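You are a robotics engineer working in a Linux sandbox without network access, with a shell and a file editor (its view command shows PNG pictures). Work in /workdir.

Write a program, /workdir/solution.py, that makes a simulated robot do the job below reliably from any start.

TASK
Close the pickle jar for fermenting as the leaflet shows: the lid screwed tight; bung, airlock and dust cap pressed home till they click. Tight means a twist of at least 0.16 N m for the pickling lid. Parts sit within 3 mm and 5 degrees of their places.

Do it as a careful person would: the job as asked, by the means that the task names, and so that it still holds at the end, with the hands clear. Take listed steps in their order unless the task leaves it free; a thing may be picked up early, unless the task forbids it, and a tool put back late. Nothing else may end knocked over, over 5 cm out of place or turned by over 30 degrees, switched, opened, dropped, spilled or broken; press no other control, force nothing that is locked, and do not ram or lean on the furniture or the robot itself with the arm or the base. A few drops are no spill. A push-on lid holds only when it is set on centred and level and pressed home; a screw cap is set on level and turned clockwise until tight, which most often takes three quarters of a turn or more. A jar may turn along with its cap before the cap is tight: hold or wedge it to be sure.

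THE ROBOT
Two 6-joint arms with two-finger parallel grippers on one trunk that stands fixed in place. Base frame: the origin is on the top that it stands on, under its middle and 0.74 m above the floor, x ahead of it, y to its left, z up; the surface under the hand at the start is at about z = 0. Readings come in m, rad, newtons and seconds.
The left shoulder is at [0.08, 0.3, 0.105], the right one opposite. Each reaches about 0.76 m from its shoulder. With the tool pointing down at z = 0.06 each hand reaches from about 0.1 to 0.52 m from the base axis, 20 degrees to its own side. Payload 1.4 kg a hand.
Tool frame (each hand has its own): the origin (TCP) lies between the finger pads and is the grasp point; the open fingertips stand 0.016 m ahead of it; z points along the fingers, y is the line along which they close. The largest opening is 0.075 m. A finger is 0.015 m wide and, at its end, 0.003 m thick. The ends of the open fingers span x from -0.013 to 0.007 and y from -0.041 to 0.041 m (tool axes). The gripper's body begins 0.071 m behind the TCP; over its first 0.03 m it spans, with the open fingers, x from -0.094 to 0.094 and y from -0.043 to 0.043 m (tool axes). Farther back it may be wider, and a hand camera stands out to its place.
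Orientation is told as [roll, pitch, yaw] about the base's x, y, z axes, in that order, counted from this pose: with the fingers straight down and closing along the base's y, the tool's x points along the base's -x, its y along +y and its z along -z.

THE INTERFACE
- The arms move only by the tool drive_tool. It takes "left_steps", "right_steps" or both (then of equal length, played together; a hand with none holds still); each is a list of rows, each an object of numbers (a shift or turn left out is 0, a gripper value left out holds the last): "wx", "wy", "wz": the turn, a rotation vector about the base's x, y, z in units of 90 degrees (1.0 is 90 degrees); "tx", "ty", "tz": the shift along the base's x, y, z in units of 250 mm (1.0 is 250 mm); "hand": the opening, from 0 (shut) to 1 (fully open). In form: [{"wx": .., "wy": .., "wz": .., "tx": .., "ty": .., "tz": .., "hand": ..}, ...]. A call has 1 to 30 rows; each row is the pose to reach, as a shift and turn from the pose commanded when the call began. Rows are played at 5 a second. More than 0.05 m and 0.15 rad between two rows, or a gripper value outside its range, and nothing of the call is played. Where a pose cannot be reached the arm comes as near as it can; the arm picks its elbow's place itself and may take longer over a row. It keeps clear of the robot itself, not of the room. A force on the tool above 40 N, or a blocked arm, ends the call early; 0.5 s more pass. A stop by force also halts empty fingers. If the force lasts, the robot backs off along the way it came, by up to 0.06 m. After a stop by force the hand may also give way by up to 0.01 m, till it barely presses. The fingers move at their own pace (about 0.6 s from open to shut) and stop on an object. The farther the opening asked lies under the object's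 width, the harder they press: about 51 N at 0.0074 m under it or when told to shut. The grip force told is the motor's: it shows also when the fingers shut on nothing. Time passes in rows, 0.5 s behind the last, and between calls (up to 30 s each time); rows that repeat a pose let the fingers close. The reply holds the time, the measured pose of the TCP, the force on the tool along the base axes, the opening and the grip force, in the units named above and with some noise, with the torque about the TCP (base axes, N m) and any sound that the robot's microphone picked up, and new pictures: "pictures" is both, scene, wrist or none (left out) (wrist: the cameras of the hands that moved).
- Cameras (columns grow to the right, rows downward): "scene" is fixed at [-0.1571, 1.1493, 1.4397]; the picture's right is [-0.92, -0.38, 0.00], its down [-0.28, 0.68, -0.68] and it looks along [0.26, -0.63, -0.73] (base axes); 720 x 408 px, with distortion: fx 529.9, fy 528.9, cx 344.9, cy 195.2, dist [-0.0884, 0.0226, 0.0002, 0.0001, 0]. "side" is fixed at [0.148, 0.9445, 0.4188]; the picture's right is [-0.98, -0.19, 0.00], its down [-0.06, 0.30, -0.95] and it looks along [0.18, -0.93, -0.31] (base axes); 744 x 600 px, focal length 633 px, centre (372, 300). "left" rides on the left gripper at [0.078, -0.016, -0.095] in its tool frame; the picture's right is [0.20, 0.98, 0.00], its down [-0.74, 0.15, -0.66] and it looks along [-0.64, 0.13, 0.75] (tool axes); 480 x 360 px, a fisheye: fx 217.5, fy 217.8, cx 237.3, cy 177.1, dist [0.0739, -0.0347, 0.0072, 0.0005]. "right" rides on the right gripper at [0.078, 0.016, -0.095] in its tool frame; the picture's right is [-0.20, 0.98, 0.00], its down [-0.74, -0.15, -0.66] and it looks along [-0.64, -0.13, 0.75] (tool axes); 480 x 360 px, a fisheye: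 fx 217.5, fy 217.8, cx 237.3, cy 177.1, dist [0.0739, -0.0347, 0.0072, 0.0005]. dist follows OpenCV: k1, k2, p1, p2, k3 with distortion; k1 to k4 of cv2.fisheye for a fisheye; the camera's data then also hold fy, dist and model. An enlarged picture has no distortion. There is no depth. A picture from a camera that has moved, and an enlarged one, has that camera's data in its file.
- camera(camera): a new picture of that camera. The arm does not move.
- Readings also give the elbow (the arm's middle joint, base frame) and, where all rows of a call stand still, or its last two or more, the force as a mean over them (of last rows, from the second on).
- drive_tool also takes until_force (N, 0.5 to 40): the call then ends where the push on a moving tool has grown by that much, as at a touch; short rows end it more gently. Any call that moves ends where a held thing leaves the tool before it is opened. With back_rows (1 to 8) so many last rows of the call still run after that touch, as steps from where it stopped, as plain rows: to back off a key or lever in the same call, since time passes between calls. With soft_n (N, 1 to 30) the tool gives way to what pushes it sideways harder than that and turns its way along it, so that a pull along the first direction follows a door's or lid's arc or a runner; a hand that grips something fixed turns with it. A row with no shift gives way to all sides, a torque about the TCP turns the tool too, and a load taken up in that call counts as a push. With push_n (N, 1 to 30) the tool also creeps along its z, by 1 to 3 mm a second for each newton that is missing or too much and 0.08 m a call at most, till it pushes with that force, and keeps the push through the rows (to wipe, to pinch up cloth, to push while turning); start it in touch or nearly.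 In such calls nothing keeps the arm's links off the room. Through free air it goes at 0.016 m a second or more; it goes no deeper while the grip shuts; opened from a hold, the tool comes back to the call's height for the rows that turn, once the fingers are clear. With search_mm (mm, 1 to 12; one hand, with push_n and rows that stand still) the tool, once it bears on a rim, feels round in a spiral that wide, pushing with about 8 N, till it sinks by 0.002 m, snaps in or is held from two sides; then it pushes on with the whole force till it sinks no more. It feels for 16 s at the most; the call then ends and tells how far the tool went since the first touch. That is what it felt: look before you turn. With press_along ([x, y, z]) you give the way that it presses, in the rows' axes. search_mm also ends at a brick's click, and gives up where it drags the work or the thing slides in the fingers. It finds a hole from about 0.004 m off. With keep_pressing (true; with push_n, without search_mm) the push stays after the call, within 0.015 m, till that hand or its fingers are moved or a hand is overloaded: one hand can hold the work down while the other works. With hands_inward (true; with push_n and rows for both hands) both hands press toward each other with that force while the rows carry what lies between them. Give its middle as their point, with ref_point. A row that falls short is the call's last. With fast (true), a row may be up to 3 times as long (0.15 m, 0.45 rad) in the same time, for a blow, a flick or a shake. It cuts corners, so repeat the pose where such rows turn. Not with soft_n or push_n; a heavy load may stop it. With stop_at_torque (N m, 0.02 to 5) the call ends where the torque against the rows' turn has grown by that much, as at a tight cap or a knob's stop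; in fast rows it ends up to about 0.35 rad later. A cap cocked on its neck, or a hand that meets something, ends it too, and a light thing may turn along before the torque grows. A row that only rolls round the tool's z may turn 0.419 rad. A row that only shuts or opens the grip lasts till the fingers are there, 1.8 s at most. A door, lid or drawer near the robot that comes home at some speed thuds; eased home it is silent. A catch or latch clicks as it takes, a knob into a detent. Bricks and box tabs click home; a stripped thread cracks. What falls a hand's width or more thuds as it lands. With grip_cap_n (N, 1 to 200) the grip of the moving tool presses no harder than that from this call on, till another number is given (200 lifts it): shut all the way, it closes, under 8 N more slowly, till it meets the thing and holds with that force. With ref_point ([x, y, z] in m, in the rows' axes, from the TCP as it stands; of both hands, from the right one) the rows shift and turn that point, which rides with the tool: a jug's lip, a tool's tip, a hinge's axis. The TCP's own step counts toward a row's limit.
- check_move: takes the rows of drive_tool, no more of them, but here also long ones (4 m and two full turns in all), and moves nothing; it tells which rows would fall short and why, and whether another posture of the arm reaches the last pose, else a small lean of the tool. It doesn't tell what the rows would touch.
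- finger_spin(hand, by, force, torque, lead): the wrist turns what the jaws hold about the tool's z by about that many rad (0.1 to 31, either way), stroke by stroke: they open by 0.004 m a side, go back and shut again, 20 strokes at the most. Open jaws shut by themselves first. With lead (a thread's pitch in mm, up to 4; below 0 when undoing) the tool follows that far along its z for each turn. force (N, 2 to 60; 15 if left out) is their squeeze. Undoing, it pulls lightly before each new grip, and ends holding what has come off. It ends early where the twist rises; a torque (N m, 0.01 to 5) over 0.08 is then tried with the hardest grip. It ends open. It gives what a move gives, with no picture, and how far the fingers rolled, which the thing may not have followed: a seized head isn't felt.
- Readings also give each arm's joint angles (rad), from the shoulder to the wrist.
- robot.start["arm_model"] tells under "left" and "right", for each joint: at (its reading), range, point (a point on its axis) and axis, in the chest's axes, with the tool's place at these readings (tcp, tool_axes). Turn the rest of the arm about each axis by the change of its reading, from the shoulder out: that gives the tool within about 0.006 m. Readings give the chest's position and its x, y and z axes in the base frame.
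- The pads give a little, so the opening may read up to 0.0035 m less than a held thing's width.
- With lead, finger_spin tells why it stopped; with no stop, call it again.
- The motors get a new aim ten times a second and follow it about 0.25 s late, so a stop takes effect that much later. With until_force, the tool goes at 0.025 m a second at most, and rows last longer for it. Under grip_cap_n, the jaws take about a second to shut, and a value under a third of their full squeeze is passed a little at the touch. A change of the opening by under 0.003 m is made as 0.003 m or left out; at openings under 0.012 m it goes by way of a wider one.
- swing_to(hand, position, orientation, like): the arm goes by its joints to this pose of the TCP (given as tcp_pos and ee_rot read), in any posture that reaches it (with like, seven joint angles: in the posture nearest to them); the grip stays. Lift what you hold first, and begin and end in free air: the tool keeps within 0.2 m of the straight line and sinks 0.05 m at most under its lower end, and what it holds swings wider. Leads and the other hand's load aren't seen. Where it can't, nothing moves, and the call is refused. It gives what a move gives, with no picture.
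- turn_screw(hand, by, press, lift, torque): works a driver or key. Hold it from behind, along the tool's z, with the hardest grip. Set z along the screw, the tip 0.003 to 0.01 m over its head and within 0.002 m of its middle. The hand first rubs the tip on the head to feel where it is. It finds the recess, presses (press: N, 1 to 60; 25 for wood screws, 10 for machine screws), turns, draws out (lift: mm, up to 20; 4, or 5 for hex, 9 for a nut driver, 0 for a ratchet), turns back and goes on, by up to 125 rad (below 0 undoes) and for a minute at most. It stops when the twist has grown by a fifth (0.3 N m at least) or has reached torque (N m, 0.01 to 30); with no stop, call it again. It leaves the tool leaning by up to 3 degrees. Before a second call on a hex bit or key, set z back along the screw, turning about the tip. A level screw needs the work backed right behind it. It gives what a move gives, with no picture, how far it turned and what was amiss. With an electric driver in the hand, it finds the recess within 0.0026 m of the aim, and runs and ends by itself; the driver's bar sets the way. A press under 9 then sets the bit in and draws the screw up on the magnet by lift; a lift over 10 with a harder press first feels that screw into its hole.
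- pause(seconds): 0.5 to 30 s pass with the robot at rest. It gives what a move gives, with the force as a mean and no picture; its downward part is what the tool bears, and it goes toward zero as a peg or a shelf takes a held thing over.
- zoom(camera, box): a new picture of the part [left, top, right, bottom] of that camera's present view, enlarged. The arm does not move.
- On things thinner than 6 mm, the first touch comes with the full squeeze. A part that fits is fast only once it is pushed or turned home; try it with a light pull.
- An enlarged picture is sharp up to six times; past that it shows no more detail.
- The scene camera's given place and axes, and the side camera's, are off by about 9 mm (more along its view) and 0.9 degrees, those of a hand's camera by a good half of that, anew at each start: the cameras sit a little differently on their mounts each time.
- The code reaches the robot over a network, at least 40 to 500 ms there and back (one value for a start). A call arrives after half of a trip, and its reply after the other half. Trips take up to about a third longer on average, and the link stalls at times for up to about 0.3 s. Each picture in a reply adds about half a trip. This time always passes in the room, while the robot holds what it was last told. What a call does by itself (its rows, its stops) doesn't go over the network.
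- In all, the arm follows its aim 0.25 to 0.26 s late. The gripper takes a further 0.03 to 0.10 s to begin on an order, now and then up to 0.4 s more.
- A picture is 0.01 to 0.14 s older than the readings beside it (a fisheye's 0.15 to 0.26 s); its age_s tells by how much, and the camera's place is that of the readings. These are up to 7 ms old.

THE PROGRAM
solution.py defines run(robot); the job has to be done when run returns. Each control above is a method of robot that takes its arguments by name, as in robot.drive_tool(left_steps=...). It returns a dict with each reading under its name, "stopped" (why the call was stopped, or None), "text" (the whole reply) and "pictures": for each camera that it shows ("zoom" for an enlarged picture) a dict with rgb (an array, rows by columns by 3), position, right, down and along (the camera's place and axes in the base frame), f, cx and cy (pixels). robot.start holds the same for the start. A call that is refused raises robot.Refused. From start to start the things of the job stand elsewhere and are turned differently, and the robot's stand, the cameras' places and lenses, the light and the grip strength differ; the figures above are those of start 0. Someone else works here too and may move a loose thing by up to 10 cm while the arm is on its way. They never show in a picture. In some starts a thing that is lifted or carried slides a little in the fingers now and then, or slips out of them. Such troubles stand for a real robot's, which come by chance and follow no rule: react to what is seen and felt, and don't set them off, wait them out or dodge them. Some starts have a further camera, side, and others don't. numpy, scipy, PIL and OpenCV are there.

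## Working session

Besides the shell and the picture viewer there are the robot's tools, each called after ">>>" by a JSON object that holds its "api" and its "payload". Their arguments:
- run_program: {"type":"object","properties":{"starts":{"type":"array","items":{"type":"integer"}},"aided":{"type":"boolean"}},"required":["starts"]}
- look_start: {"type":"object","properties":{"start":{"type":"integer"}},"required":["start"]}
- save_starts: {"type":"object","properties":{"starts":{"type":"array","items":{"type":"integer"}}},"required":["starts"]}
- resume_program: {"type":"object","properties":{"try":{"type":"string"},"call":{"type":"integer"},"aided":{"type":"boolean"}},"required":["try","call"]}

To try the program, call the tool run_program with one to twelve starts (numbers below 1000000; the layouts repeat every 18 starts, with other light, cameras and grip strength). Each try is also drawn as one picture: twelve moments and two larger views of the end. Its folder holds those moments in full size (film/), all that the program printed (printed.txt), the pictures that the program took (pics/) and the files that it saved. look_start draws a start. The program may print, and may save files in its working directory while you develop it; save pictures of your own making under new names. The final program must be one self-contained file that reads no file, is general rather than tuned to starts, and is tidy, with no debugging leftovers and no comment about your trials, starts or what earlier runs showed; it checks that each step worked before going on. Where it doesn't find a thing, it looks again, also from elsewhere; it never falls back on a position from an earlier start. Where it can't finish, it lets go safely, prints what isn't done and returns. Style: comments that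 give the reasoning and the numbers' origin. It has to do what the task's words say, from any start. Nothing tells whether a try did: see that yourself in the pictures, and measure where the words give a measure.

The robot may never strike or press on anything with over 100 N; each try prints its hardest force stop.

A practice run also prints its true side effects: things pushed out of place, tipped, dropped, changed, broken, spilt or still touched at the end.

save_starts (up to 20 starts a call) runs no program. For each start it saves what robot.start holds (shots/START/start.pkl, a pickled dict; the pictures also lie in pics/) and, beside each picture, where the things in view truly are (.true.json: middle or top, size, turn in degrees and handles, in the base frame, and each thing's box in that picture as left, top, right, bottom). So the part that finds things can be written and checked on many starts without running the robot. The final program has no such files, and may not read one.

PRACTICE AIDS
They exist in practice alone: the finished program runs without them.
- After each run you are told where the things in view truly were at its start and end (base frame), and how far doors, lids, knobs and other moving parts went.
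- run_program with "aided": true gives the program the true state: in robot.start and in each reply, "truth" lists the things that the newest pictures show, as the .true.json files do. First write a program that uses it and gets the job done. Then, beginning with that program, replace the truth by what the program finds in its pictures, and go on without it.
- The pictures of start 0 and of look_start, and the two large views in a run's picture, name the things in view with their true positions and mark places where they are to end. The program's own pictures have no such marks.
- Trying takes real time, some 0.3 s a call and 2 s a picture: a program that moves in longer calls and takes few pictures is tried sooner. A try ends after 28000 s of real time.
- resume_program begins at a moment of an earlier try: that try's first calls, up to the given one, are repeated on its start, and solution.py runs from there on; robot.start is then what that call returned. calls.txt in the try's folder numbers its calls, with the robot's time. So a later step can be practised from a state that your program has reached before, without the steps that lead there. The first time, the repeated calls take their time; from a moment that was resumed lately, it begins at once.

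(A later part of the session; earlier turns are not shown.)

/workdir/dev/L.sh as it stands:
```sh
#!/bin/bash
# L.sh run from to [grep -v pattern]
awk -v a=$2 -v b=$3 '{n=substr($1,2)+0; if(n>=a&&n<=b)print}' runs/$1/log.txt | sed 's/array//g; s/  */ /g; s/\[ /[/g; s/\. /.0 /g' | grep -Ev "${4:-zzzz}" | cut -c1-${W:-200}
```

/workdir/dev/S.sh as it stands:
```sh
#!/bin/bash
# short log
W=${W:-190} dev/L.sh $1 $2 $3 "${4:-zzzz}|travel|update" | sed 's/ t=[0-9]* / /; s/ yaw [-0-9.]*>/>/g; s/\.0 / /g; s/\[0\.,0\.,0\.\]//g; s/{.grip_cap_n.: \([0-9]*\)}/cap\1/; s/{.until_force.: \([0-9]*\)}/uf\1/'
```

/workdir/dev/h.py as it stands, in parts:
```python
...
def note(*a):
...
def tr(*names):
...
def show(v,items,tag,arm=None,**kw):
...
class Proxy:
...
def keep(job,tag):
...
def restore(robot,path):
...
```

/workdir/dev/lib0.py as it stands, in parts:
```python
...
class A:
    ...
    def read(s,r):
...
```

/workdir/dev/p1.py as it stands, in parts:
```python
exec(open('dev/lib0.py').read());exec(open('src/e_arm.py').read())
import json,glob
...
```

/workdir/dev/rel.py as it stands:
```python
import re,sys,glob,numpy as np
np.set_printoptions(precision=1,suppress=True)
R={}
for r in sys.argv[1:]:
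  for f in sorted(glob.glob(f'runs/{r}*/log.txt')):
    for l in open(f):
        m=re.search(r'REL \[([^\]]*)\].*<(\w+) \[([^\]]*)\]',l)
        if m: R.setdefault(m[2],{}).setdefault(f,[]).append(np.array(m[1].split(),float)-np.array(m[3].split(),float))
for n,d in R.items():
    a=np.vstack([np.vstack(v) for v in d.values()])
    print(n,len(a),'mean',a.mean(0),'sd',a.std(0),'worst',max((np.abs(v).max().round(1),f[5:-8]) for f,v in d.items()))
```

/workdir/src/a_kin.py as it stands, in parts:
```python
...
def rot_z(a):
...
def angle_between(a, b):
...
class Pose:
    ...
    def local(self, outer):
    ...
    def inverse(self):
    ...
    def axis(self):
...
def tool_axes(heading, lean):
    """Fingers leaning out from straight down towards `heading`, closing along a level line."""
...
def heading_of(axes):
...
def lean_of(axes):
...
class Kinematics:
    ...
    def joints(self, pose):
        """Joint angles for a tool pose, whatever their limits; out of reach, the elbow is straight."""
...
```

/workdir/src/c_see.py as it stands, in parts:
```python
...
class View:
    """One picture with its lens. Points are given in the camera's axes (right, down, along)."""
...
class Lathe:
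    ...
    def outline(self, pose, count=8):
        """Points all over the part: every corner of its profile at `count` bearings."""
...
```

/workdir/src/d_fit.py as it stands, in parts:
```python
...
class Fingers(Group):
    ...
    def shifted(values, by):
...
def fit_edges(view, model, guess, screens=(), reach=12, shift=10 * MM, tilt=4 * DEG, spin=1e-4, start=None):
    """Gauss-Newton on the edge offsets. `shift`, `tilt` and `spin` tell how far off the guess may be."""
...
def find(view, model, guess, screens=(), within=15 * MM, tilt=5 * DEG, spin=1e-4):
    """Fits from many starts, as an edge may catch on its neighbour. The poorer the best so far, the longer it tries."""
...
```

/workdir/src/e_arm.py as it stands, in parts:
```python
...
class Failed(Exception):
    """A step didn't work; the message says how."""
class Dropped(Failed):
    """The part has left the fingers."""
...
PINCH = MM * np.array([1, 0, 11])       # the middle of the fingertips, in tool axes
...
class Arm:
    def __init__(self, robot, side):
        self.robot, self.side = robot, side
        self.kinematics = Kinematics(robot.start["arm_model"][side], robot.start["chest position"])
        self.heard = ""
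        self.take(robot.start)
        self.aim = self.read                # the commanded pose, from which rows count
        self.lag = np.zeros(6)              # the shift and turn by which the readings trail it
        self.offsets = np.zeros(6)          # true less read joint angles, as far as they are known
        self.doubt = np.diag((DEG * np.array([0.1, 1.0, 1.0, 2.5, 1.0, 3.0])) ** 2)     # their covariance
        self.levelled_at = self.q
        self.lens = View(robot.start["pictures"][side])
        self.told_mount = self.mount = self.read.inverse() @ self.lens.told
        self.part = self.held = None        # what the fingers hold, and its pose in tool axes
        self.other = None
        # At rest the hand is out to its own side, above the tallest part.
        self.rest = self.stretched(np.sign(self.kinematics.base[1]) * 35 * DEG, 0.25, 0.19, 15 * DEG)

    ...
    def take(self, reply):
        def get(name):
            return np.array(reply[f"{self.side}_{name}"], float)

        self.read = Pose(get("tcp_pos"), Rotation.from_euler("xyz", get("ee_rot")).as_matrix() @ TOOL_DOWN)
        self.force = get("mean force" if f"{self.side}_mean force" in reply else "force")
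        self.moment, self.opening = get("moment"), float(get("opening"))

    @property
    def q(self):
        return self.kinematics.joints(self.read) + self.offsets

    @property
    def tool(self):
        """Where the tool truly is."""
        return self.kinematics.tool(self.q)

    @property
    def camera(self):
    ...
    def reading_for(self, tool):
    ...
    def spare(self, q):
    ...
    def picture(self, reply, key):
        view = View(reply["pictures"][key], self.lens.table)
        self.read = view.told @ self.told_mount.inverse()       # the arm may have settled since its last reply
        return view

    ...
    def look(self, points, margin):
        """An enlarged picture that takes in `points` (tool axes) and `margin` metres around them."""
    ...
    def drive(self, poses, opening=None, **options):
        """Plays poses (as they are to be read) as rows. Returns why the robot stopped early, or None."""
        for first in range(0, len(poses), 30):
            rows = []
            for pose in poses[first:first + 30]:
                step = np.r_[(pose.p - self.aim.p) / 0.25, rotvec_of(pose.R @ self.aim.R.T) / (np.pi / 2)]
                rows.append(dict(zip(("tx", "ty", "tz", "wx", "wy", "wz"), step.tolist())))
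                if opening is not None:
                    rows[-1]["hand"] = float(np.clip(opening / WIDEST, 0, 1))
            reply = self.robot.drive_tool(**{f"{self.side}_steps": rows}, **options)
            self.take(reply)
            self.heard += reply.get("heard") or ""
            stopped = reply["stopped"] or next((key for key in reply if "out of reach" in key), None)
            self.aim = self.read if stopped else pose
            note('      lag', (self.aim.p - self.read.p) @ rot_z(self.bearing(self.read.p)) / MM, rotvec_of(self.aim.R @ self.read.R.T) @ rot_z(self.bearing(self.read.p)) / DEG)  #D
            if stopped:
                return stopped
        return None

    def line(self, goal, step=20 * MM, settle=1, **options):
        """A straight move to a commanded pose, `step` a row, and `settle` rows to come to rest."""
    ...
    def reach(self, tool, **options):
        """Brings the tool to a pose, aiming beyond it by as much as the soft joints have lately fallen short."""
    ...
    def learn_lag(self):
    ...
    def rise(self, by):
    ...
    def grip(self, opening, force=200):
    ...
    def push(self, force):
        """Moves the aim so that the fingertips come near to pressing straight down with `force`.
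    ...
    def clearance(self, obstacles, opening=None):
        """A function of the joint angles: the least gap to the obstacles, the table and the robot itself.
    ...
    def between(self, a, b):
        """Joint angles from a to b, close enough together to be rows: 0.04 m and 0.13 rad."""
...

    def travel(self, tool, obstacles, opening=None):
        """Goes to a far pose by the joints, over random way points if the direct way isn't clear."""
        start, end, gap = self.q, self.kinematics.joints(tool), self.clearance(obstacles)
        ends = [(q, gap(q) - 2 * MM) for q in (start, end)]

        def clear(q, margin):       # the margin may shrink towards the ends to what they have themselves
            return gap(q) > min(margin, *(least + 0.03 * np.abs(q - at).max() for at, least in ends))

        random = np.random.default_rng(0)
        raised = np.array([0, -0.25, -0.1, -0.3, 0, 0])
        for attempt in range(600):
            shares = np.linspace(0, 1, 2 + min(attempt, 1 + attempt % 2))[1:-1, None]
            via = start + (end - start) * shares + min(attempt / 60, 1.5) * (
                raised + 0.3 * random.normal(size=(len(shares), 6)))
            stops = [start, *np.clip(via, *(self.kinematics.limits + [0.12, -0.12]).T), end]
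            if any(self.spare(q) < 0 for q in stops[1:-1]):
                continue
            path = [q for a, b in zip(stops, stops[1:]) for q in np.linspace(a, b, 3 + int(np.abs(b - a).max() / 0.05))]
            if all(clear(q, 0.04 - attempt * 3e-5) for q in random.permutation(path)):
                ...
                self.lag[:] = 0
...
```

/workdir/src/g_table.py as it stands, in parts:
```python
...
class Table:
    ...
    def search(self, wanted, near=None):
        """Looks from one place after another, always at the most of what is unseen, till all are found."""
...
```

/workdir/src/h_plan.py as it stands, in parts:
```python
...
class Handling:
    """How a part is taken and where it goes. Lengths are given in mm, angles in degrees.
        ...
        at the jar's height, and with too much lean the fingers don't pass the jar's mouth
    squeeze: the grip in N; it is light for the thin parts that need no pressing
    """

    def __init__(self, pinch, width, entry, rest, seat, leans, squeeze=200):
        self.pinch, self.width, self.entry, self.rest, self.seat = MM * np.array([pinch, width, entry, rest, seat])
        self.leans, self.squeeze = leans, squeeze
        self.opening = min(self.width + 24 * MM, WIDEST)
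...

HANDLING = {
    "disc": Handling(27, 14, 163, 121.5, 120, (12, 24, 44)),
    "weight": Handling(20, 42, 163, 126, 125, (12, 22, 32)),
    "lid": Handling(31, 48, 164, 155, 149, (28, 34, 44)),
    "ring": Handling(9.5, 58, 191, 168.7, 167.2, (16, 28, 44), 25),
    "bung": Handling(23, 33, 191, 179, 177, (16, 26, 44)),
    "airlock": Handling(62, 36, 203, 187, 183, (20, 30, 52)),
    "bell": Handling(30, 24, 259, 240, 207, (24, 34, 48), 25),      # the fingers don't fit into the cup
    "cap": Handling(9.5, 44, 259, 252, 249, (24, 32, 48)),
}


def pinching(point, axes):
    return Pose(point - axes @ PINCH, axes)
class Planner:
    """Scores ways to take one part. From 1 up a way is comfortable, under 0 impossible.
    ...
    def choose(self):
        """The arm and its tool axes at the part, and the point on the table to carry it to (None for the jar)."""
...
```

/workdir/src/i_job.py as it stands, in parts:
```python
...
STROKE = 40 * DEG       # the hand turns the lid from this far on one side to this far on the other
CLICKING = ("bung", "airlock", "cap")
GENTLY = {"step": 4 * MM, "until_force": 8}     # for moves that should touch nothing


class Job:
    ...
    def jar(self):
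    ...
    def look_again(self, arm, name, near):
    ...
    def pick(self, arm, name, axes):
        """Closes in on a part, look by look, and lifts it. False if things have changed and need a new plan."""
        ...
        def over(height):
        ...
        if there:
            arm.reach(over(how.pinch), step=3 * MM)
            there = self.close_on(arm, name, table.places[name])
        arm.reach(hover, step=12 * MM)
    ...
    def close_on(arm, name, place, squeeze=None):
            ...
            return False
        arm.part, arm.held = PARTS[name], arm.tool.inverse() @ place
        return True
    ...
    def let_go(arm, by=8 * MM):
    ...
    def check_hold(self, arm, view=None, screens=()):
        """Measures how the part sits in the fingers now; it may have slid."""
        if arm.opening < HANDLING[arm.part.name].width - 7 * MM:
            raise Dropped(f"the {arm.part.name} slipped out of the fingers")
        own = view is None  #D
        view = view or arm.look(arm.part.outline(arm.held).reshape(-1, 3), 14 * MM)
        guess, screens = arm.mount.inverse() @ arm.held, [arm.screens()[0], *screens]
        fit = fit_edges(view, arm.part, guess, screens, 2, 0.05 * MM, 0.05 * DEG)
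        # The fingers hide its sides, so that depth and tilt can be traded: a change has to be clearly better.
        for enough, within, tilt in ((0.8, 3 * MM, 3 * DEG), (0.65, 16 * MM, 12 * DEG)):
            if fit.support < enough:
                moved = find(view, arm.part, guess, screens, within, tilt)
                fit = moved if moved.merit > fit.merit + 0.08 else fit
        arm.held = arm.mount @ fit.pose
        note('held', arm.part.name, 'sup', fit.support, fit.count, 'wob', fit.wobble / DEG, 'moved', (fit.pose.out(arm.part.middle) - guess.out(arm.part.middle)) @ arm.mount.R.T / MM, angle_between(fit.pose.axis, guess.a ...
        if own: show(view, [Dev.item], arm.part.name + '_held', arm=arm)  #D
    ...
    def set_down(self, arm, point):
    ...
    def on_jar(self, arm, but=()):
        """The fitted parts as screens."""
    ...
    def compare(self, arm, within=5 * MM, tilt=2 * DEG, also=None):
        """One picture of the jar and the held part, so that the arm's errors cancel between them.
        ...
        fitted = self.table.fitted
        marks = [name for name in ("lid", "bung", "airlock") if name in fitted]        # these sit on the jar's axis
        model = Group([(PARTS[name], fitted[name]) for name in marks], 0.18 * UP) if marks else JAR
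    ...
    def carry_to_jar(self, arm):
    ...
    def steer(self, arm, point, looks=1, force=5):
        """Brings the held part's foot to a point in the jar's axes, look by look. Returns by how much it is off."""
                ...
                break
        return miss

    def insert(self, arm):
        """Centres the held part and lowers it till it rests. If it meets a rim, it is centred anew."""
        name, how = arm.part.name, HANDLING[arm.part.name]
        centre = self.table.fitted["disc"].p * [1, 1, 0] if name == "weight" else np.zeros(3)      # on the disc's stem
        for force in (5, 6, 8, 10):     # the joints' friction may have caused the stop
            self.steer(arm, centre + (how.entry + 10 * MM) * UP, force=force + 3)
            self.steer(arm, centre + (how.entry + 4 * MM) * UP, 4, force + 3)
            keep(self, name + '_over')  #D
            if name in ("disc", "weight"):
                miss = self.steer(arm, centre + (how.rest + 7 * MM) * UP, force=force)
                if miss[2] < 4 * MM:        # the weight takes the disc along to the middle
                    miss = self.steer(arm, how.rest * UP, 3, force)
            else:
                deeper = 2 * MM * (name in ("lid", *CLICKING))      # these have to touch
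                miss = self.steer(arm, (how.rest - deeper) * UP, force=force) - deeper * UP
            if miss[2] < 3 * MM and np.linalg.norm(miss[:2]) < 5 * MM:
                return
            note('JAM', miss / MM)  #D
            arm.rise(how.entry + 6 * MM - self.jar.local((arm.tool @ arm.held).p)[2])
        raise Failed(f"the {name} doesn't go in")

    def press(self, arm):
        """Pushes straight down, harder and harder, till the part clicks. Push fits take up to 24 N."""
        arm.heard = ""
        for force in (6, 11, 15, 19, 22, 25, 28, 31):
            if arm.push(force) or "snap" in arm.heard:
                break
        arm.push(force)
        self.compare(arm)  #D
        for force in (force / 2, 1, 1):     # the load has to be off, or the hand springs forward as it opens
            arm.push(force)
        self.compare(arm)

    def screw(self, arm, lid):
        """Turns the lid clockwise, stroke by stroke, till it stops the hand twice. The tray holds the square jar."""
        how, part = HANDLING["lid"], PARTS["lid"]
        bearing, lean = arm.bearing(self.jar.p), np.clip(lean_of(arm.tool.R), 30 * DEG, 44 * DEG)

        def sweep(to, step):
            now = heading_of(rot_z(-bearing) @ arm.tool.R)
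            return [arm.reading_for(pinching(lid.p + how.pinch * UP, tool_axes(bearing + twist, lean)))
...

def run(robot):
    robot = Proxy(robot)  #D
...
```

```bash
cd /workdir; dev/S.sh 015_start0 176 272 'lag|held|jar sup' | cut -c1-150
```

```text
[177] r 9r [0.6,-0.3,-17.8] [0.2,0.,-0.3] uf5 -> [345.3,-69.,213.1] F [0.8,-0.2,4.3] M [0.,-0.01,0.01] o 31.5 50.6 
[178] REL [0.2 0.4 191.2] foot [0.1 0.3 178.2] axis [0.2 0.3] <bung [0 0 192] tilt 0>
[179] SEE 0.77 0.69 178.28 [0.1 0.2 29.3] [0.4 0.3] <bung [0 0 192] tilt 0>
[180] r 5r [0.9,-1.6,-1.4] [-0.5,-0.,-0.2] -> [345.7,-69.3,212.8] F [-0.8,-1.6,4.] M [-0.01,0.03,-0.01] o 31.5 51.1 
[181] r 8r [-8.1,-5.6,-8.3] [-1.8,2.5,0.1] -> [345.1,-68.9,211.3] F [-1.9,-1.1,9.1] M [-0.02,-0.02,-0.02] o 31.5 51.3 
[182] r 9r [-12.,-9.8,-8.7] [-2.7,3.4,-0.] -> [343.6,-70.7,209.7] F [-1.,-0.5,14.7] M [0.03,-0.02,0.02] o 31.5 51 
[183] r 7r [-7.,-4.1,-4.1] [-1.2,1.9,0.1] -> [342.6,-70.4,208.8] F [0.6,0.3,18.9] M [0.03,-0.08,0.] o 31.5 50.8 
[184] r 6r [-3.7,-3.7,-3.1] [-1.,1.1,-0.] -> [341.7,-71.2,206.6] F [1.1,1.6,22.] M [0.04,-0.06,-0.02] o 31.5 50.9 
[185] r 5r [-0.5,-0.2,-2.4] [-0.3,0.4,0.] -> [342.,-70.5,204.3] F [1.1,0.6,21.3] M [0.02,-0.05,0.03] o 31.5 50.5 
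[186] r 6r [-4.5,-2.9,-4.8] [-1.,1.5,0.] -> [342.2,-70.8,202.1] F [0.7,0.3,28.3] M [-0.05,0.04,-0.06] o 31.5 51 {'heard': 'snap'}
[187] r 5r [1.6,2.4,0.7] [0.6,-0.4,0.1] -> [342.,-70.1,202.1] F [-1.6,-1.7,24.7] M [0.09,-0.12,-0.03] o 31.5 50.7 
[188] SEE 0.74 0.7 177.46 [0.1 -0 28.5] [0.1 0.1] <bung [0 0 191] tilt 0>
[189] r 6r [-2.8,-3.2,1.3] [-0.6,0.4,-0.] -> [342.7,-71.5,202.5] F [-0.2,0.2,21.4] M [0.,-0.13,-0.01] o 31.5 50.8 
[190] r 6r [3.8,4.9,3.6] [1.4,-1.2,0.1] -> [342.1,-70.7,204.8] F [0.9,1.2,20.9] M [0.02,-0.07,-0.01] o 31.3 50.9 {'heard': 'pop'}
[191] SEE 0.78 0.72 178.01 [0.1 0 29 ] [0.1 0.1] <bung [0 0 191] tilt 0>
```

```bash
cd /workdir && for r in runs/014_*; do grep -A3 -E "grip_cap_n.* o [0-9.]+ [2-9][0-9]" $r/log.txt >/dev/null; python - $r <<'E'
import re,sys
L=[l for l in open(sys.argv[1]+'/log.txt') if 'lag' not in l]
o=[]
for i,l in enumerate(L):
    if 'held' in l and 'grip_cap' in L[i-2]:
        z=lambda s:float(re.search(r'-> \[[^,]*,[^,]*,([^\]]*)\]',s)[1])
        m=re.search(r'held (\w+) sup ([\d.]+).*pinch ([\d.]+) ([\d.]+)',l);o.append(f"{m[1]} {m[2]} r{m[3]} z{m[4]} sink{z(L[i-2])-z(L[i-3]):.1f}")
print(' | '.join(o))
E
done; dev/S.sh 014_start0 162 170 | cut -c1-170
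```

```text
disc 0.89 r0.6 z27.12 sink-0.5 | weight 0.89 r0.7 z19.91 sink0.1 | lid 0.67 r1.6 z31.48 sink0.2 | ring 0.92 r1.5 z8.55 sink-0.5 | bung 0.53 r4.8 z23.37 sink-0.5 | airlock 0.85 r1.0 z62.17 sink0.2 | bell 0.8 r1.6 z29.68 sink-0.1 | cap 0.82 r0.4 z9.86 sink-0.9
disc 0.91 r1.0 z26.46 sink-0.3 | weight 0.97 r0.3 z20.07 sink0.1 | lid 0.59 r0.2 z29.52 sink-0.2 | ring 0.92 r0.3 z9.29 sink-1.1 | bung 0.65 r0.8 z22.81 sink0.1
disc 0.87 r1.0 z26.98 sink0.1 | weight 0.83 r0.4 z19.58 sink0.4 | weight 0.87 r0.5 z19.5 sink-0.7 | lid 0.69 r1.0 z27.99 sink-1.6 | ring 0.9 r0.9 z9.0 sink-0.3 | bung 0.52 r4.4 z24.34 sink-0.4 | airlock 0.72 r0.8 z60.68 sink-0.2
disc 0.96 r0.3 z27.08 sink0.2 | weight 0.87 r1.5 z20.32 sink0.3 | lid 0.71 r0.6 z30.31 sink0.2 | ring 0.95 r0.9 z8.79 sink-1.4 | bung 0.45 r1.0 z21.83 sink-0.7 | airlock 0.83 r1.4 z61.17 sink-0.5
[162] measure bung sup 0.84 304 wob 0.23 moved [4 0.2 -3 ] axis [-0.2 0.5] err [-4.3 -2.2 -2.3] off [0 0.5 -0.4 2.1 0.3 -3.5] 
[163] r 12r [1.6,3.1,-43.7] [-0.3,-0.1,-0.4] uf8 -> [530.7,-231.4,56.] F [-0.7,-0.6,0.4] M [-0.01,-0.01,0.04] o 56.3 0.1 
[163] lag [0.8 0.3 -0.8] [-0 -0.1 -0.8]
[164] measure bung sup 0.85 290 wob 0.11 moved [-0.4 0.5 -0.2] axis [-0.2 0.3] err [-5.5 -0.9 -2 ] off [0 0.4 -0.4 2.3 0.1 -3.4] 
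[165] r 6r [-0.4,0.8,-16.2] [-0.2,-0.1,-0.3] uf8 -> [530.6,-230.9,39.2] F [-0.3,-1.2,0.5] M [-0.02,0.02,0.07] o 56.3 0.1 
[165] lag [0.5 0.7 -0.2] [-0.3 -0.3 -0.7]
[166] measure bung sup 0.89 284 wob 0.1 moved [0.2 -0.4 0 ] axis [-0.1 0.1] err [-5.6 -1.1 -1.6] off [0 0.3 -0.4 2.4 0 -3.4] 
[167] r 3r [0.,-0.1,-4.] [-0.2,-0.2,-0.1] -> [530.6,-231.3,35.] F [0.1,0.,0.] M [0.,0.03,0.01] o 56.3 0 
[167] lag [0.5 1 -0.1] [-0.1 -0.4 -0.5]
[168] r 3r   cap200 -> [530.6,-231.,34.5] F [-0.3,0.,-0.2] M [0.,-0.01,0.03] o 30 50.7 
[168] lag [0.5 0.7 0.4] [0.1 -0.1 -0.6]
[169] r 7r [1.,-4.4,62.2] [0.,-0.1,0.1] -> [532.7,-235.7,96.] F [0.2,0.1,-1.2] M [-0.01,-0.05,0.] o 29.9 50.3 
[169] lag [-0.6 1.2 1.2] [0.2 -0.3 -0.2]
[170] held bung sup 0.53 222 wob 0.12 moved [-4 -0.9 3.2] 0.99 pinch 4.8 23.37 <bung [186 -166 75] tilt 0>
```

```bash
cd /workdir && python dev/mont.py pics/m.jpg 4 0.8 runs/014_start[069]/o/*_bung_held.jpg runs/014_start0/o/172_bung_jar.jpg; dev/S.sh 014_start0 171 174 'lag|jar sup|REL' | cut -c1-170
```

```text
[171] r 12r [-188.3,164.,150.3] [-0.9,0.9,31.5] -> [344.6,-72.3,246.6] F [-0.6,-0.5,-0.5] M [-0.03,0.,-0.02] o 29.9 50.4 
[172] held bung sup 0.78 220 wob 0.32 moved [1.4 0.2 -1.8] 0.77 pinch 2.8 22.37 <bung [0 -2 225] tilt 1>
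[173] r 6r [-1.3,1.4,-10.] [0.6,-0.2,-0.3] uf8 -> [341.7,-71.1,237.] F [0.1,0.8,0.] M [-0.02,0.03,-0.01] o 31.3 50.8 
[174] held bung sup 0.81 231 wob 0.22 moved [1.7 0.3 -2.2] 0.33 pinch 0.4 21.22 <bung [-3 -2 216] tilt 1>
```

View /workdir/pics/m.jpg

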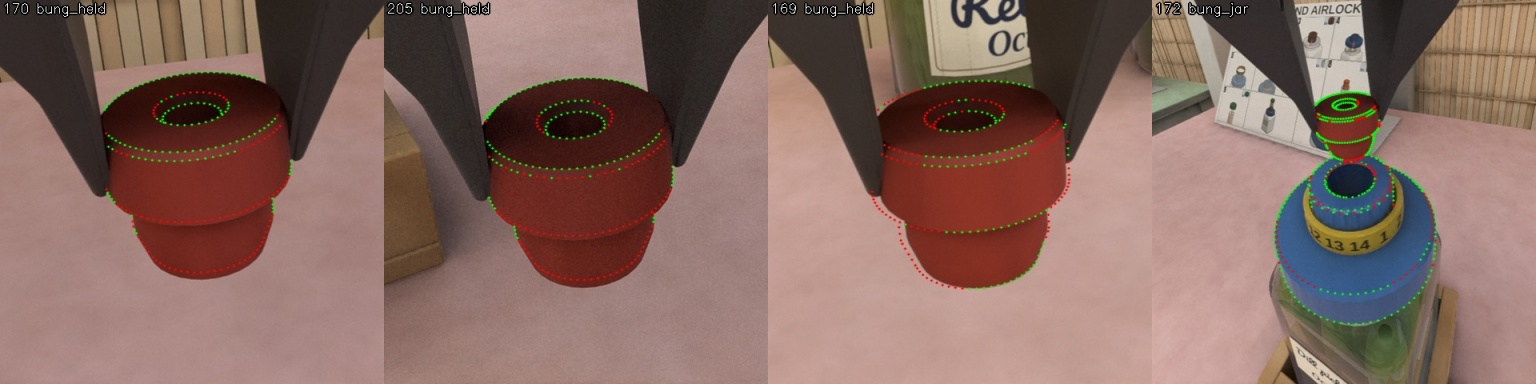

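```bash
cd /workdir && python - <<'E'
s=open('src/e_arm.py').read()
s=s.replace('''        self.heard = ""
''','''        self.clicks = 0                     # push fits heard to snap home, less those heard to pop out
''')
s=s.replace('''            self.heard += reply.get("heard") or ""
''','''            self.listen(reply)
''')
s=s.replace('''    @property
    def q(self):''','''    def listen(self, reply):
        heard = reply.get("heard") or ""
        self.clicks += heard.count("snap") - heard.count("pop")

    @property
    def q(self):''')
s=s.replace('''        view = View(reply["pictures"][key], self.lens.table)
''','''        self.listen(reply)
        view = View(reply["pictures"][key], self.lens.table)
''')
old=s[s.index("    def travel(self"):]
new='''    def way_to(self, end, obstacles, first):
        """Joint angles to pass on the way to `end`. Try 0 is the direct way, later ones have random way points."""
        start, gap = self.kinematics.joints(self.aim) + self.offsets, self.clearance(obstacles)
        ends = [(q, gap(q) - 2 * MM) for q in (start, end)]

        def clear(q, margin):       # the margin may shrink towards the ends to what they have themselves
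            return gap(q) > min(margin, *(least + 0.03 * np.abs(q - at).max() for at, least in ends))

        random = np.random.default_rng(first)
        raised = np.array([0, -0.25, -0.1, -0.3, 0, 0])
        for attempt in range(first, 900):
            shares = np.linspace(0, 1, 2 + min(attempt, 1 + attempt % 2))[1:-1, None]
            via = start + (end - start) * shares + min(attempt / 60, 1.5) * (
                raised + 0.3 * random.normal(size=(len(shares), 6)))
            stops = [start, *np.clip(via, *(self.kinematics.limits + [0.12, -0.12]).T), end]
            if any(self.spare(q) < 0 for q in stops[1:-1]):
                continue
            path = [q for a, b in zip(stops, stops[1:]) for q in np.linspace(a, b, 3 + int(np.abs(b - a).max() / 0.05))]
            if all(clear(q, 0.04 - attempt * 3e-5) for q in random.permutation(path)):
                note('travel', attempt, [round(e[1], 3) for e in ends])  #D
                return [q for a, b in zip(stops, stops[1:]) for q in self.between(a, b)]
        raise Failed(f"the {self.side} arm finds no clear way")

    def travel(self, tool, obstacles, opening=None):
        """Goes to a far pose by the joints. If something stops it, it tries a higher way."""
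        for first in (0, 60, 90):
            way = self.way_to(self.kinematics.joints(tool), obstacles, first)
            self.drive([self.kinematics.tool(q - self.offsets) for q in way + way[-1:] * 2], opening)
            if np.linalg.norm(self.tool.p - tool.p) < 0.025:
                self.lag[:] = 0
                return self.learn_lag()
        raise Failed(f"the {self.side} arm is blocked")
'''
s=s.replace(old,new)
s=s.replace('''            if stopped:
                return stopped
        return None
''','''            if self.part and opening is None and self.opening < self.closed_to - 5 * MM:
                name, self.part = self.part.name, None
                raise Dropped(f"the {name} slipped out of the fingers")
            if stopped:
                return stopped
        return None
''')
s=s.replace('''        self.other = None
''','''        self.closed_to = 0.0                # the opening at which they took it
        self.other = None
''')
open('src/e_arm.py','w').write(s)

s=open('src/i_job.py').read()
s=s.replace("arm.part, arm.held = PARTS[name], arm.tool.inverse() @ place","arm.part, arm.held, arm.closed_to = PARTS[name], arm.tool.inverse() @ place, arm.opening")
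old=s[s.index("        if arm.opening < HANDLING[arm.part.name].width - 7 * MM:"):s.index("        arm.held = arm.mount @ fit.pose")]
new='''        own = view is None  #D
        # Over the jar its outline is less plain, and depth can be traded for tilt: a change has to be clearly better.
        doubt = 0.08 if view else -0.02
        view = view or arm.look(arm.part.outline(arm.held).reshape(-1, 3), 14 * MM)
        guess, screens = arm.mount.inverse() @ arm.held, [arm.screens()[0], *screens]
        fit = fit_edges(view, arm.part, guess, screens, 2, 0.05 * MM, 0.05 * DEG)
        for enough, within, tilt in ((0.88 - doubt, 3 * MM, 3 * DEG), (0.65, 16 * MM, 12 * DEG)):
            if fit.support < enough:
                moved = find(view, arm.part, guess, screens, within, tilt)
                fit = moved if moved.merit > fit.merit + doubt else fit
'''
s=s.replace(old,new)
old=s[s.index("    def insert(self, arm):"):s.index("def run(robot):")]
new='''    def insert(self, arm):
        """Centres the held part and lowers it till it rests. If it meets a rim, it is lifted and centred anew."""
        name, how = arm.part.name, HANDLING[arm.part.name]
        centre = self.table.fitted["disc"].p * [1, 1, 0] if name == "weight" else np.zeros(3)      # on the disc's stem

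        def foot():
            return self.jar.local((arm.tool @ arm.held).p)

        def is_down(to):
            return foot()[2] < to + 3 * MM and np.linalg.norm(foot()[:2]) < 8 * MM

        for force in (5, 6, 8, 10):     # the joints' friction may have caused the stop
            if not is_down(how.rest):
                if foot()[2] < how.entry + 5 * MM:
                    note('JAM', foot() / MM)  #D
                    arm.rise(how.entry + 8 * MM - foot()[2])
                self.steer(arm, centre + (how.entry + 10 * MM) * UP, force=force + 3)
                self.steer(arm, centre + (how.entry + 4 * MM) * UP, 4, force + 3)
                keep(self, name + '_over')  #D
                self.steer(arm, centre + (how.rest + how.short) * UP, force=force)
            if name in ("disc", "weight") and is_down(how.rest + how.short):
                self.steer(arm, how.rest * UP, 3, force)        # nothing guides these two to the middle
            if is_down(how.rest):
                return
        raise Failed(f"the {name} doesn't go in")

    def clicks_due(self, name):
        return CLICKING.index(name) + 1 - sum(arm.clicks for arm in self.arms) if name in CLICKING else 0

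    def press(self, arm):
        """Pushes straight down, harder and harder, till all has clicked. Push fits take up to 24 N."""
        name = arm.part.name
        pinch = arm.held.local(PINCH)
        if np.hypot(*pinch[:2]) > 5 * MM or pinch[2] > PARTS[name].height + 3 * MM:
            return      # it has slid too far and needs a new grasp
        arm.grip(0)
        for force in (6, 11, 15, 19, 22, 25, 28, 31):
            if arm.push(force) or self.clicks_due(name) <= 0:
                break
        for force in (force + 3, 0.7 * force, 0.4 * force, 4, 2):       # under load the hand would spring as it opens
            arm.push(force)

    def screw(self, arm, lid):
        """Turns the lid clockwise, stroke by stroke, till it stops the hand twice, and returns its pose then.

        The tray holds the square jar.
        """
        how, part = HANDLING["lid"], PARTS["lid"]
        bearing, lean = arm.bearing(self.jar.p), np.clip(lean_of(arm.tool.R), 30 * DEG, 44 * DEG)

        def sweep(to, step):
            now = heading_of(rot_z(-bearing) @ arm.tool.R)
            return [arm.reading_for(pinching(lid.out(how.pinch * UP), tool_axes(bearing + twist, lean)))
                    for twist in np.linspace(now, to, 2 + int(abs(to - now) / step))[1:]]

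        stops = 0
        for _ in range(14):
            arm.drive(sweep(STROKE * (stops < 2), 6 * DEG))
            view = arm.look(part.outline(arm.tool.inverse() @ lid).reshape(-1, 3), 10 * MM)
            fit = find(view, part, arm.camera.inverse() @ lid, arm.screens(), 8 * MM, 3 * DEG)
            lid = arm.camera @ fit.pose
            note('STROKE sup', fit.support, (lid.p - self.jar.p) / MM, (arm.camera @ fit.pose).axis[:2] / DEG, tr('lid', 'jar')); show(view, [(part, fit.pose, arm.screens())], 'stroke', arm=arm)  #D
            if stops == 2:
                return lid
            arm.line(sweep(STROKE, 6 * DEG)[-1])
            if fit.support < 0.8 * SEEN or not self.close_on(arm, "lid", lid, 25):
                raise Failed("the lid is no longer on the jar's neck")
            # The thread runs at 0.05 N m, so 0.35 more is well over the 0.16 asked for.
            stopped = arm.drive(sweep(-STROKE, 5 * DEG), stop_at_torque=0.35)
            self.let_go(arm, 16 * MM)
            stops = stops + 1 if stopped and "torque" in stopped else 0
        raise Failed("the lid doesn't get tight")

    def withdraw(self, arm, name):
        how = HANDLING[name]
        arm.rise(self.jar.p[2] + how.arrival + how.pinch - arm.tool.out(PINCH)[2])

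    def inspect(self, arm, name):
        """Looks where on the jar a loose part is, and returns its pose."""
        how, part = HANDLING[name], PARTS[name]
        view = self.compare(arm, 8 * MM, also=(part, self.jar.shifted(how.seat * UP)))
        screens = arm.screens() + self.on_jar(arm)
        for height, within, tilt in ((how.seat, 5 * MM, 3 * DEG), ((how.seat + how.entry) / 2, 30 * MM, 15 * DEG)):
            fit = find(view, part, arm.camera.inverse() @ self.jar.shifted(height * UP), screens, within, tilt)
            seen = self.jar.inverse() @ arm.camera @ fit.pose; note('INSPECT', name, 'sup', fit.support, fit.count, seen.p / MM, seen.axis[:2] / DEG, 'due', self.clicks_due(name), tr(name)); show(view, [(part, fit.pose, screens)], name + '_done', arm=arm)  #D
            if fit.support > SEEN:
                return arm.camera @ fit.pose
        raise Dropped(f"the {name} isn't on the jar")

    def make_fast(self, arm):
        """Puts the held part in its place and checks it. While it isn't home, it is taken hold of again."""
        name, how = arm.part.name, HANDLING[arm.part.name]
        for attempt in range(4):
            self.insert(arm)
            if name in CLICKING:
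                self.press(arm)
            place = arm.tool @ arm.held
            self.let_go(arm, 7 * MM if name == "weight" else 14 * MM)       # the jar's mouth is narrow
            if name == "lid":
                place = self.screw(arm, place)
            self.withdraw(arm, name)
            if name != "lid":
                place = self.inspect(arm, name)
            off = self.jar.local(place.out(PARTS[name].middle)) - PARTS[name].middle - how.seat * UP
            # The task allows 3 mm and 5 degrees; the pictures are good to about 0.5 mm and 1 degree.
            if np.linalg.norm(off) < 2.4 * MM and angle_between(place.axis, UP) < 4 * DEG and self.clicks_due(name) <= 0:
                self.table.fitted[name] = ORIGIN.shifted(how.seat * UP + off * [1, 1, 0] * (name not in ON_AXIS))
                return
            note('RETAKE', name, off / MM)  #D
            axes = tool_axes(arm.bearing(self.jar.p), lean_of(arm.tool.R))
            if attempt == 3 or arm.reach(pinching(place.out(how.pinch * UP), axes), **GENTLY) \\
                    or not self.close_on(arm, name, place):
                break
        raise Failed(f"the {name} doesn't sit right")

    def fit(self, name):
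        for _ in range(8):
            arm, axes, point = Planner(self.table, name).choose()
            try:
                if not self.pick(arm, name, axes):
                    continue
                if point is not None:
                    self.set_down(arm, point)
                    continue
                self.carry_to_jar(arm)
                self.make_fast(arm)
                keep(self, name + '_done')  #D
                return
            except Dropped as failure:
                note('DROPPED', failure); keep(self, name + '_dropped')  #D
                self.look_again(arm, name, arm.tool.p)
        raise Failed(f"the {name} couldn't be brought to the jar")


'''
s=s.replace(old,new)
s=s.replace('''CLICKING = ("bung", "airlock", "cap")
''','''CLICKING = ("bung", "airlock", "cap")
ON_AXIS = ("lid", *CLICKING)        # what these fit into centres them
''')
s=s.replace('''[name for name in ("lid", "bung", "airlock") if name in fitted]        # these sit on the jar's axis''','[name for name in ON_AXIS if name in fitted]')
s=s.replace('''            arm.reach(over(how.pinch), step=3 * MM)
''','''            for _ in range(3):
                if np.linalg.norm(arm.tool.p - over(how.pinch).p) > 1.3 * MM:
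                    arm.reach(over(how.pinch), step=3 * MM)
''')
s=s.replace("""look by look. Returns by how much it is off.\"\"\"""","""look by look.\"\"\"""").replace("""                break
        return miss
""","""                break
""")
open('src/i_job.py','w').write(s)

s=open('src/h_plan.py').read()
s=s.replace('''    squeeze: the grip in N; it is light for the thin parts that need no pressing
''','''    short: how far above its rest the way down is aimed; under 0 for those that have to touch
    squeeze: the grip in N while it is carried; light for thin parts and for rubber, which would lose its shape
''')
s=s.replace('''seat, leans, squeeze=200):''','''seat, leans, short=0, squeeze=200):''').replace("self.leans, self.squeeze = leans, squeeze","self.leans, self.short, self.squeeze = leans, short * MM, squeeze")
old=s[s.index("HANDLING = {"):s.index("def pinching")]
new='''HANDLING = {
    "disc": Handling(27, 14, 163, 121.5, 120, (12, 24, 44), 7),
    "weight": Handling(20, 42, 163, 126, 125, (12, 22, 32), 7),
    "lid": Handling(31, 48, 164, 155, 149, (28, 34, 44), -2),
    "ring": Handling(9.5, 58, 191, 168.5, 167, (16, 28, 44), 0, 25),
    "bung": Handling(25, 33, 191, 178.5, 177, (16, 26, 44), -2, 16),       # any lower, the fingers land on the knob
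    "airlock": Handling(62, 36, 203, 186, 183, (20, 30, 52), -2),
    "bell": Handling(30, 24, 259, 240, 213, (24, 34, 48), 0, 25),          # the fingers don't fit into the cup
    "cap": Handling(9.5, 44, 259, 252, 249, (24, 32, 48), -2),
}


'''
s=s.replace(old,new)
open('src/h_plan.py','w').write(s)
E
cat > solution.py <<'E'
exec(open('/workdir/dev/h.py').read())
def run(robot):
    job=restore(Proxy(robot),'014_start9/state_157_*.pkl')
    for a in job.arms: a.clicks=0
    t=time.process_time()
    for n in ('bung','airlock','bell','cap'): job.fit(n);print(n,time.process_time()-t)
E
cat > dev/K.sh <<'E'
#!/bin/bash
for r in runs/$1*; do echo "== $r"; grep -E "${2:-INSPECT|JAM|RETAKE|DROPPED|NOT THERE|heard}" $r/log.txt | sed 's/ t=.*F \[/ F [/; s/ wob.*NOT THERE/ NOT THERE/; s/  */ /g; s/\[ /[/g; s/ yaw [-0-9.]*>/>/g' | cut -c1-150; tail -3 $r/printed.txt; done
E
chmod +x dev/K.sh
```

```text
(no output)
```

>>> {"api": "resume_program", "payload": {"try": "014_start9", "call": 157, "aided": true}}

```text
start 9: the program ran to its end; ended at 481 s after 135 calls; force stops 0; side effects: none; picture: runs/016_start9/film.png
truly, at the start (base frame, m): pressing disc middle [0.285, 0.215, 0.02], turned 171.0 degrees; stoneware weight middle [0.156, 0.138, 0.014], turned -95.0 degrees; day ring middle [0.444, 0.036, 0.006], turned 140.0 degrees; airlock bell middle [0.121, -0.132, 0.017], turned -162.0 degrees; pickling lid middle [0.18, 0.043, 0.021], turned 171.0 degrees; rubber bung middle [0.43, -0.356, 0.013], turned 100.0 degrees; airlock middle [0.463, -0.051, 0.038], turned -114.0 degrees; dust cap middle [0.223, -0.139, 0.007], turned -170.0 degrees; pickling leaflet middle [0.529, 0.33, 0.133], turned -88.0 degrees; airlock block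 middle [0.34, -0.24, 0.014], turned -90.0 degrees; canning jar middle [0.65, -0.44, 0.059], turned -76.0 degrees; pickle jar middle [0.3, -0.02, 0.086], turned -90.0 degrees; canning jar middle [0.62, -0.55, 0.059], turned -101.0 degrees
truly, at the end (base frame, m): pressing disc middle [0.3, -0.02, 0.14], turned 137.0 degrees; day ring middle [0.3, -0.019, 0.173], turned 172.0 degrees; airlock bell middle [0.301, -0.02, 0.23], turned -153.0 degrees; pickling lid middle [0.3, -0.02, 0.17], turned 63.0 degrees; rubber bung middle [0.3, -0.02, 0.19], turned 157.0 degrees; airlock middle [0.3, -0.02, 0.221], turned -106.0 degrees; dust cap middle [0.3, -0.02, 0.256], turned 179.0 degrees; pickle jar middle [0.3, -0.02, 0.086], turned -92.0 degrees; pickling leaflet middle [0.529, 0.33, 0.133], turned -88.0 degrees; airlock block middle [0.34, -0.24, 0.014], turned -90.0 degrees
bung 8.701528385000001
airlock 16.266393430999997
bell 26.649148780999997
cap 42.922186224
```

```bash
cd /workdir; dev/K.sh 016; python dev/rel.py 016; dev/S.sh 016_start9 240 300 'lag|held|jar sup|measure' | cut -c1-150
```

```text
== runs/016_start9
[182] F [0.1,1.5,19.4] M [-0.09,0.03,0.03] o 30.5 55.4 {'heard': 'snap'}
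[190] INSPECT bung sup 0.82 216 [0.3 0.2 176.7] [-0. -0.1] due 0 <bung [0 0 190] tilt 0>
[214] F [-1.9,0.5,17.5] M [0.04,-0.17,-0.07] o 34.3 56.5 {'heard': 'snap'}
[222] INSPECT airlock sup 0.88 132 [0.4 0.3 182.9] [-0.2 -0.2] due 0 <airlock [0 0 221] tilt 0>
[248] INSPECT bell sup 1.0 16 [0.2 -0.5 213.2] [-0.6 0.4] due 0 <bell [1 0 230] tilt 0>
[268] JAM [1.3 -0.6 259.3]
[284] F [-0.3,0.,10.9] M [-0.07,-0.2,-0.04] o 41.6 56.6 {'heard': 'snap'}
[292] INSPECT cap sup 0.81 194 [-0.1 -0.2 249. ] [-0.2 -0.2] due 0 <cap [0 0 256] tilt 0>
airlock 16.266393430999997
bell 26.649148780999997
cap 42.922186224
bung 4 mean [ 0.3  0.2 -0.8] sd [0.2 0.2 0.3] worst (np.float64(1.1), '016_start9')
airlock 4 mean [ 0.2  0.1 -0.7] sd [0.2 0.2 0.3] worst (np.float64(1.0), '016_start9')
bell 6 mean [-0.6 -0.9 -0.1] sd [0.4 0.4 0.4] worst (np.float64(1.3), '016_start9')
cap 10 mean [-0.5 -0.5 -0.3] sd [0.4 0.3 0.2] worst (np.float64(1.0), '016_start9')
[240] r 2r [0.4,-0.1,0.6] [0.2,0.,-0.] uf8 -> [299.1,-27.9,303.5] F [-1.,-0.2,-1.2] M [0.03,0.01,-0.01] o 22.7 21.3 
[241] REL [-2.6 0.3 280.3] foot [-2.6 0.4 263.9] axis [0.1 -0.2] <bell [-2 1 281] tilt 1>
[242] r 2r [1.5,-0.7,-0.4] [-0.1,-0.,-0.3] uf8 -> [300.6,-29.,303.1] F [0.7,0.6,0.5] M [0.02,0.02,-0.04] o 22.7 20.9 
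[243] REL [-0.8 -0.3 280.3] foot [-0.8 -0.3 263.9] axis [0.1 -0.2] <bell [0 1 280] tilt 1>
[243] STATE bell_over
[244] r 11r [-0.1,-0.,-24.] [-0.1,-0.1,-0.1] uf5 -> [300.4,-28.1,278.2] F [-0.1,0.3,-0.2] M [0.01,0.01,0.] o 22.7 20.7 
[245] REL [-0.4 -0.1 255 ] foot [-0.5 -0.1 238.6] axis [0.3 0 ] <bell [0 1 255] tilt 0>
[246] r 3r   cap200 -> [300.,-27.8,278.1] F [0.7,-0.4,0.5] M [0.03,-0.02,0.] o 35.9 0 
[247] r 6r [-0.3,0.7,41.5] [-0.3,-0.2,0.] -> [298.9,-27.1,320.2] F [-0.5,-0.9,-1.1] M [0.01,-0.03,0.04] o 35.9 0 
[248] INSPECT bell sup 1 16 [0.2 -0.5 213.2] [-0.6 0.4] due 0 <bell [1 0 230] tilt 0>
[248] STATE bell_done
[248] PLAN cap 1.36 right 36 twist 20 direct 1.36 via None
[249] r 30r [-58.,-119.9,-242.8] [-6.6,4.7,12.9] -> [241.8,-148.5,77.4] F [-0.2,0.6,0.3] M [0.,0.01,-0.02] o 66.7 0 
[250] r 1r   -> [241.8,-148.5,77.3] F [0.7,-0.3,0.9] M [-0.02,0.,-0.04] o 66.7 0.1 
[253] r 13r [-20.,1.1,-40.6] [1.,0.2,0.8] uf8 -> [222.2,-145.8,36.8] F [1.2,0.2,0.5] M [0.02,0.02,0.03] o 66.7 0 
[255] r 5r [-1.2,1.3,-15.] [0.3,-0.1,-0.2] uf8 -> [220.9,-144.2,22.1] F [0.1,-0.8,-0.3] M [-0.01,-0.01,-0.02] o 66.7 0 
[257] r 3r [-0.1,-0.4,-4.3] [0.,0.,0.1] -> [221.1,-145.1,18.2] F [0.4,-0.1,0.6] M [0.,0.01,0.04] o 66.7 0 
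[258] r 3r   cap200 -> [221.7,-145.3,18.2] F [-0.1,-0.2,0.] M [0.02,0.01,-0.02] o 41.6 56.8 
[259] r 7r [19.4,1.2,61.4] [-0.1,0.,0.1] -> [240.9,-143.6,79.3] F [-0.8,-0.3,-0.8] M [0.01,-0.01,0.01] o 41.6 56.8 
[261] r 15r [58.3,121.1,220.8] [1.4,-0.,-12.4] -> [297.8,-23.3,299.9] F [-0.3,-0.2,0.7] M [0.02,0.04,0.] o 41.6 56.9 
[262] REL [-2.6 3.7 285.6] foot [-2.6 3.8 279.1] axis [-0.5 -0.7] <cap [-2 4 286] tilt 1>
[263] r 6r [1.8,-4.,-10.1] [-0.6,0.3,-0.4] uf8 -> [299.6,-26.7,288.5] F [-0.1,0.3,1.3] M [-0.03,0.03,0.03] o 41.6 57 
[264] REL [-1.8 1 274 ] foot [-1.9 1 267.5] axis [0.5 -0 ] <cap [-1 2 274] tilt 1>
[265] r 4r [0.7,-1.6,-5.1] [0.,-0.3,-0.2] uf8 -> [301.4,-28.8,284.] F [-0.2,1.3,0.7] M [-0.01,0.03,-0.02] o 41.6 56.7 
[266] REL [-0.1 -0.5 269.7] foot [-0.1 -0.5 263.2] axis [0.4 0.1] <cap [0 0 270] tilt 1>
[266] STATE cap_over
[267] r 7r [-0.5,-0.2,-13.2] [0.,-0.2,-0.1] uf5 -> [301.3,-28.2,280.] F [-1.1,-1.1,-1.9] M [0.01,0.02,-0.01] o 41.6 57.2 stopped in row 5 (right hand)
[268] REL [1.2 -0.6 265.8] foot [1.3 -0.6 259.3] axis [-0.5 -0.5] <cap [2 0 266] tilt 1>
[268] JAM [1.3 -0.6 259.3]
[269] r 2r [-1.1,-0.8,9.1] [-0.2,-0.2,-0.1] -> [299.6,-29.1,288.7] F [-0.6,-1.3,-0.6] M [-0.03,-0.03,0.01] o 41.6 56.3 
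[270] r 2r [-0.4,1.1,1.6] [-0.4,0.4,0.2] uf9 -> [299.8,-28.4,290.8] F [0.3,-0.5,-1.2] M [0.03,0.02,-0.04] o 41.6 56.8 
[271] REL [-0.9 -0.8 276.7] foot [-0.8 -0.9 270.2] axis [-0.2 0.3] <cap [0 0 277] tilt 0>
[272] r 4r [0.2,0.3,-7.] [0.2,0.2,0.] uf9 -> [299.8,-28.8,283.5] F [0.3,0.8,0.9] M [0.03,0.03,-0.02] o 41.6 56.8 
[273] REL [-0.9 -1.1 268.9] foot [-0.9 -1.1 262.4] axis [-0 0.5] <cap [-1 -1 269] tilt 1>
[274] r 2r [0.3,0.1,0.4] [0.3,0.,0.] uf9 -> [299.8,-28.8,283.4] F [-0.5,-0.2,-0.7] M [-0.01,0.04,0.01] o 41.6 56.8 
[275] REL [-0.9 -1.1 268.8] foot [-0.9 -1.1 262.3] axis [-0.1 0.5] <cap [-1 -1 269] tilt 1>
[276] r 2r [0.2,0.3,0.4] [0.3,0.1,0.1] uf9 -> [299.8,-28.5,283.] F [0.4,0.6,0.4] M [-0.02,-0.02,-0.01] o 41.6 56.7 
[277] REL [-0.8 -0.8 268.3] foot [-0.8 -0.8 261.8] axis [-0 0.] <cap [0 0 269] tilt 0>
[278] r 2r [-0.1,0.3,1.] [0.1,0.,0.1] uf9 -> [300.1,-27.4,284.9] F [-0.7,0.,-0.2] M [0.02,-0.01,0.02] o 41.6 57 
[279] REL [-0.4 -0 270.7] foot [-0.4 0 264.2] axis [-0.1 -0.2] <cap [0 0 271] tilt 0>
[279] STATE cap_over
[280] r 7r [-0.3,-0.2,-13.9] [-0.1,0.1,0.1] uf6 -> [300.,-27.5,271.] F [-0.8,-0.9,-0.5] M [-0.05,-0.03,0.] o 41.6 56.7 
[281] REL [-0.4 0.1 256.9] foot [-0.4 0.2 250.4] axis [-0.1 -0.4] <cap [0 1 257] tilt 0>
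[282] r 3r   cap200 -> [300.1,-27.5,271.1] F [-0.5,-0.7,0.1] M [-0.01,0.,-0.04] o 41.6 56.8 
[283] r 9r [-8.,-9.6,-10.9] [-3.1,2.6,-0.] -> [299.8,-27.6,269.8] F [-0.3,-0.6,6.4] M [0.06,-0.06,0.01] o 41.6 56.4 
[284] r 8r [-7.9,-8.1,-8.4] [-2.5,2.4,0.1] -> [299.7,-29.5,267.3] F [-0.3,0.,10.9] M [-0.07,-0.2,-0.04] o 41.6 56.6 {'heard': 'snap'}
[285] r 7r [-5.6,-4.6,-3.9] [-1.3,1.5,0.1] -> [298.4,-29.1,266.8] F [0.,-0.4,15.2] M [0.03,-0.17,-0.04] o 41.6 56.8 
[286] r 8r [6.8,6.5,9.] [2.4,-2.3,-0.1] -> [299.6,-29.2,268.7] F [0.1,0.4,5.9] M [0.09,-0.15,0.01] o 41.6 56.9 
[287] r 6r [2.4,3.9,2.8] [1.1,-0.7,0.1] -> [299.6,-28.2,269.1] F [0.6,0.6,2.6] M [0.09,-0.17,-0.03] o 41.6 56.3 
[288] r 5r [0.2,0.9,-0.1] [0.1,0.,0.1] -> [299.5,-28.3,268.9] F [1.,1.1,6.4] M [-0.04,-0.23,-0.03] o 41.6 55.5 
[289] r 8r [6.9,8.4,8.9] [2.7,-2.2,0.] -> [299.3,-27.5,270.] F [0.9,-0.2,-0.7] M [-0.06,-0.17,-0.05] o 41.3 55.7 
[290] r 3r   cap200 -> [297.6,-28.8,268.9] F [-0.4,-1.1,-0.7] M [-0.01,-0.05,0.] o 54.3 0.1 
[291] r 5r [2.9,1.6,31.7] [0.3,-0.3,0.] -> [297.6,-27.5,298.6] F [-0.6,-0.1,-1.4] M [0.04,-0.03,-0.02] o 54.3 0 
[292] INSPECT cap sup 0.81 194 [-0.1 -0.2 249 ] [-0.2 -0.2] due 0 <cap [0 0 256] tilt 0>
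[292] STATE cap_done
```

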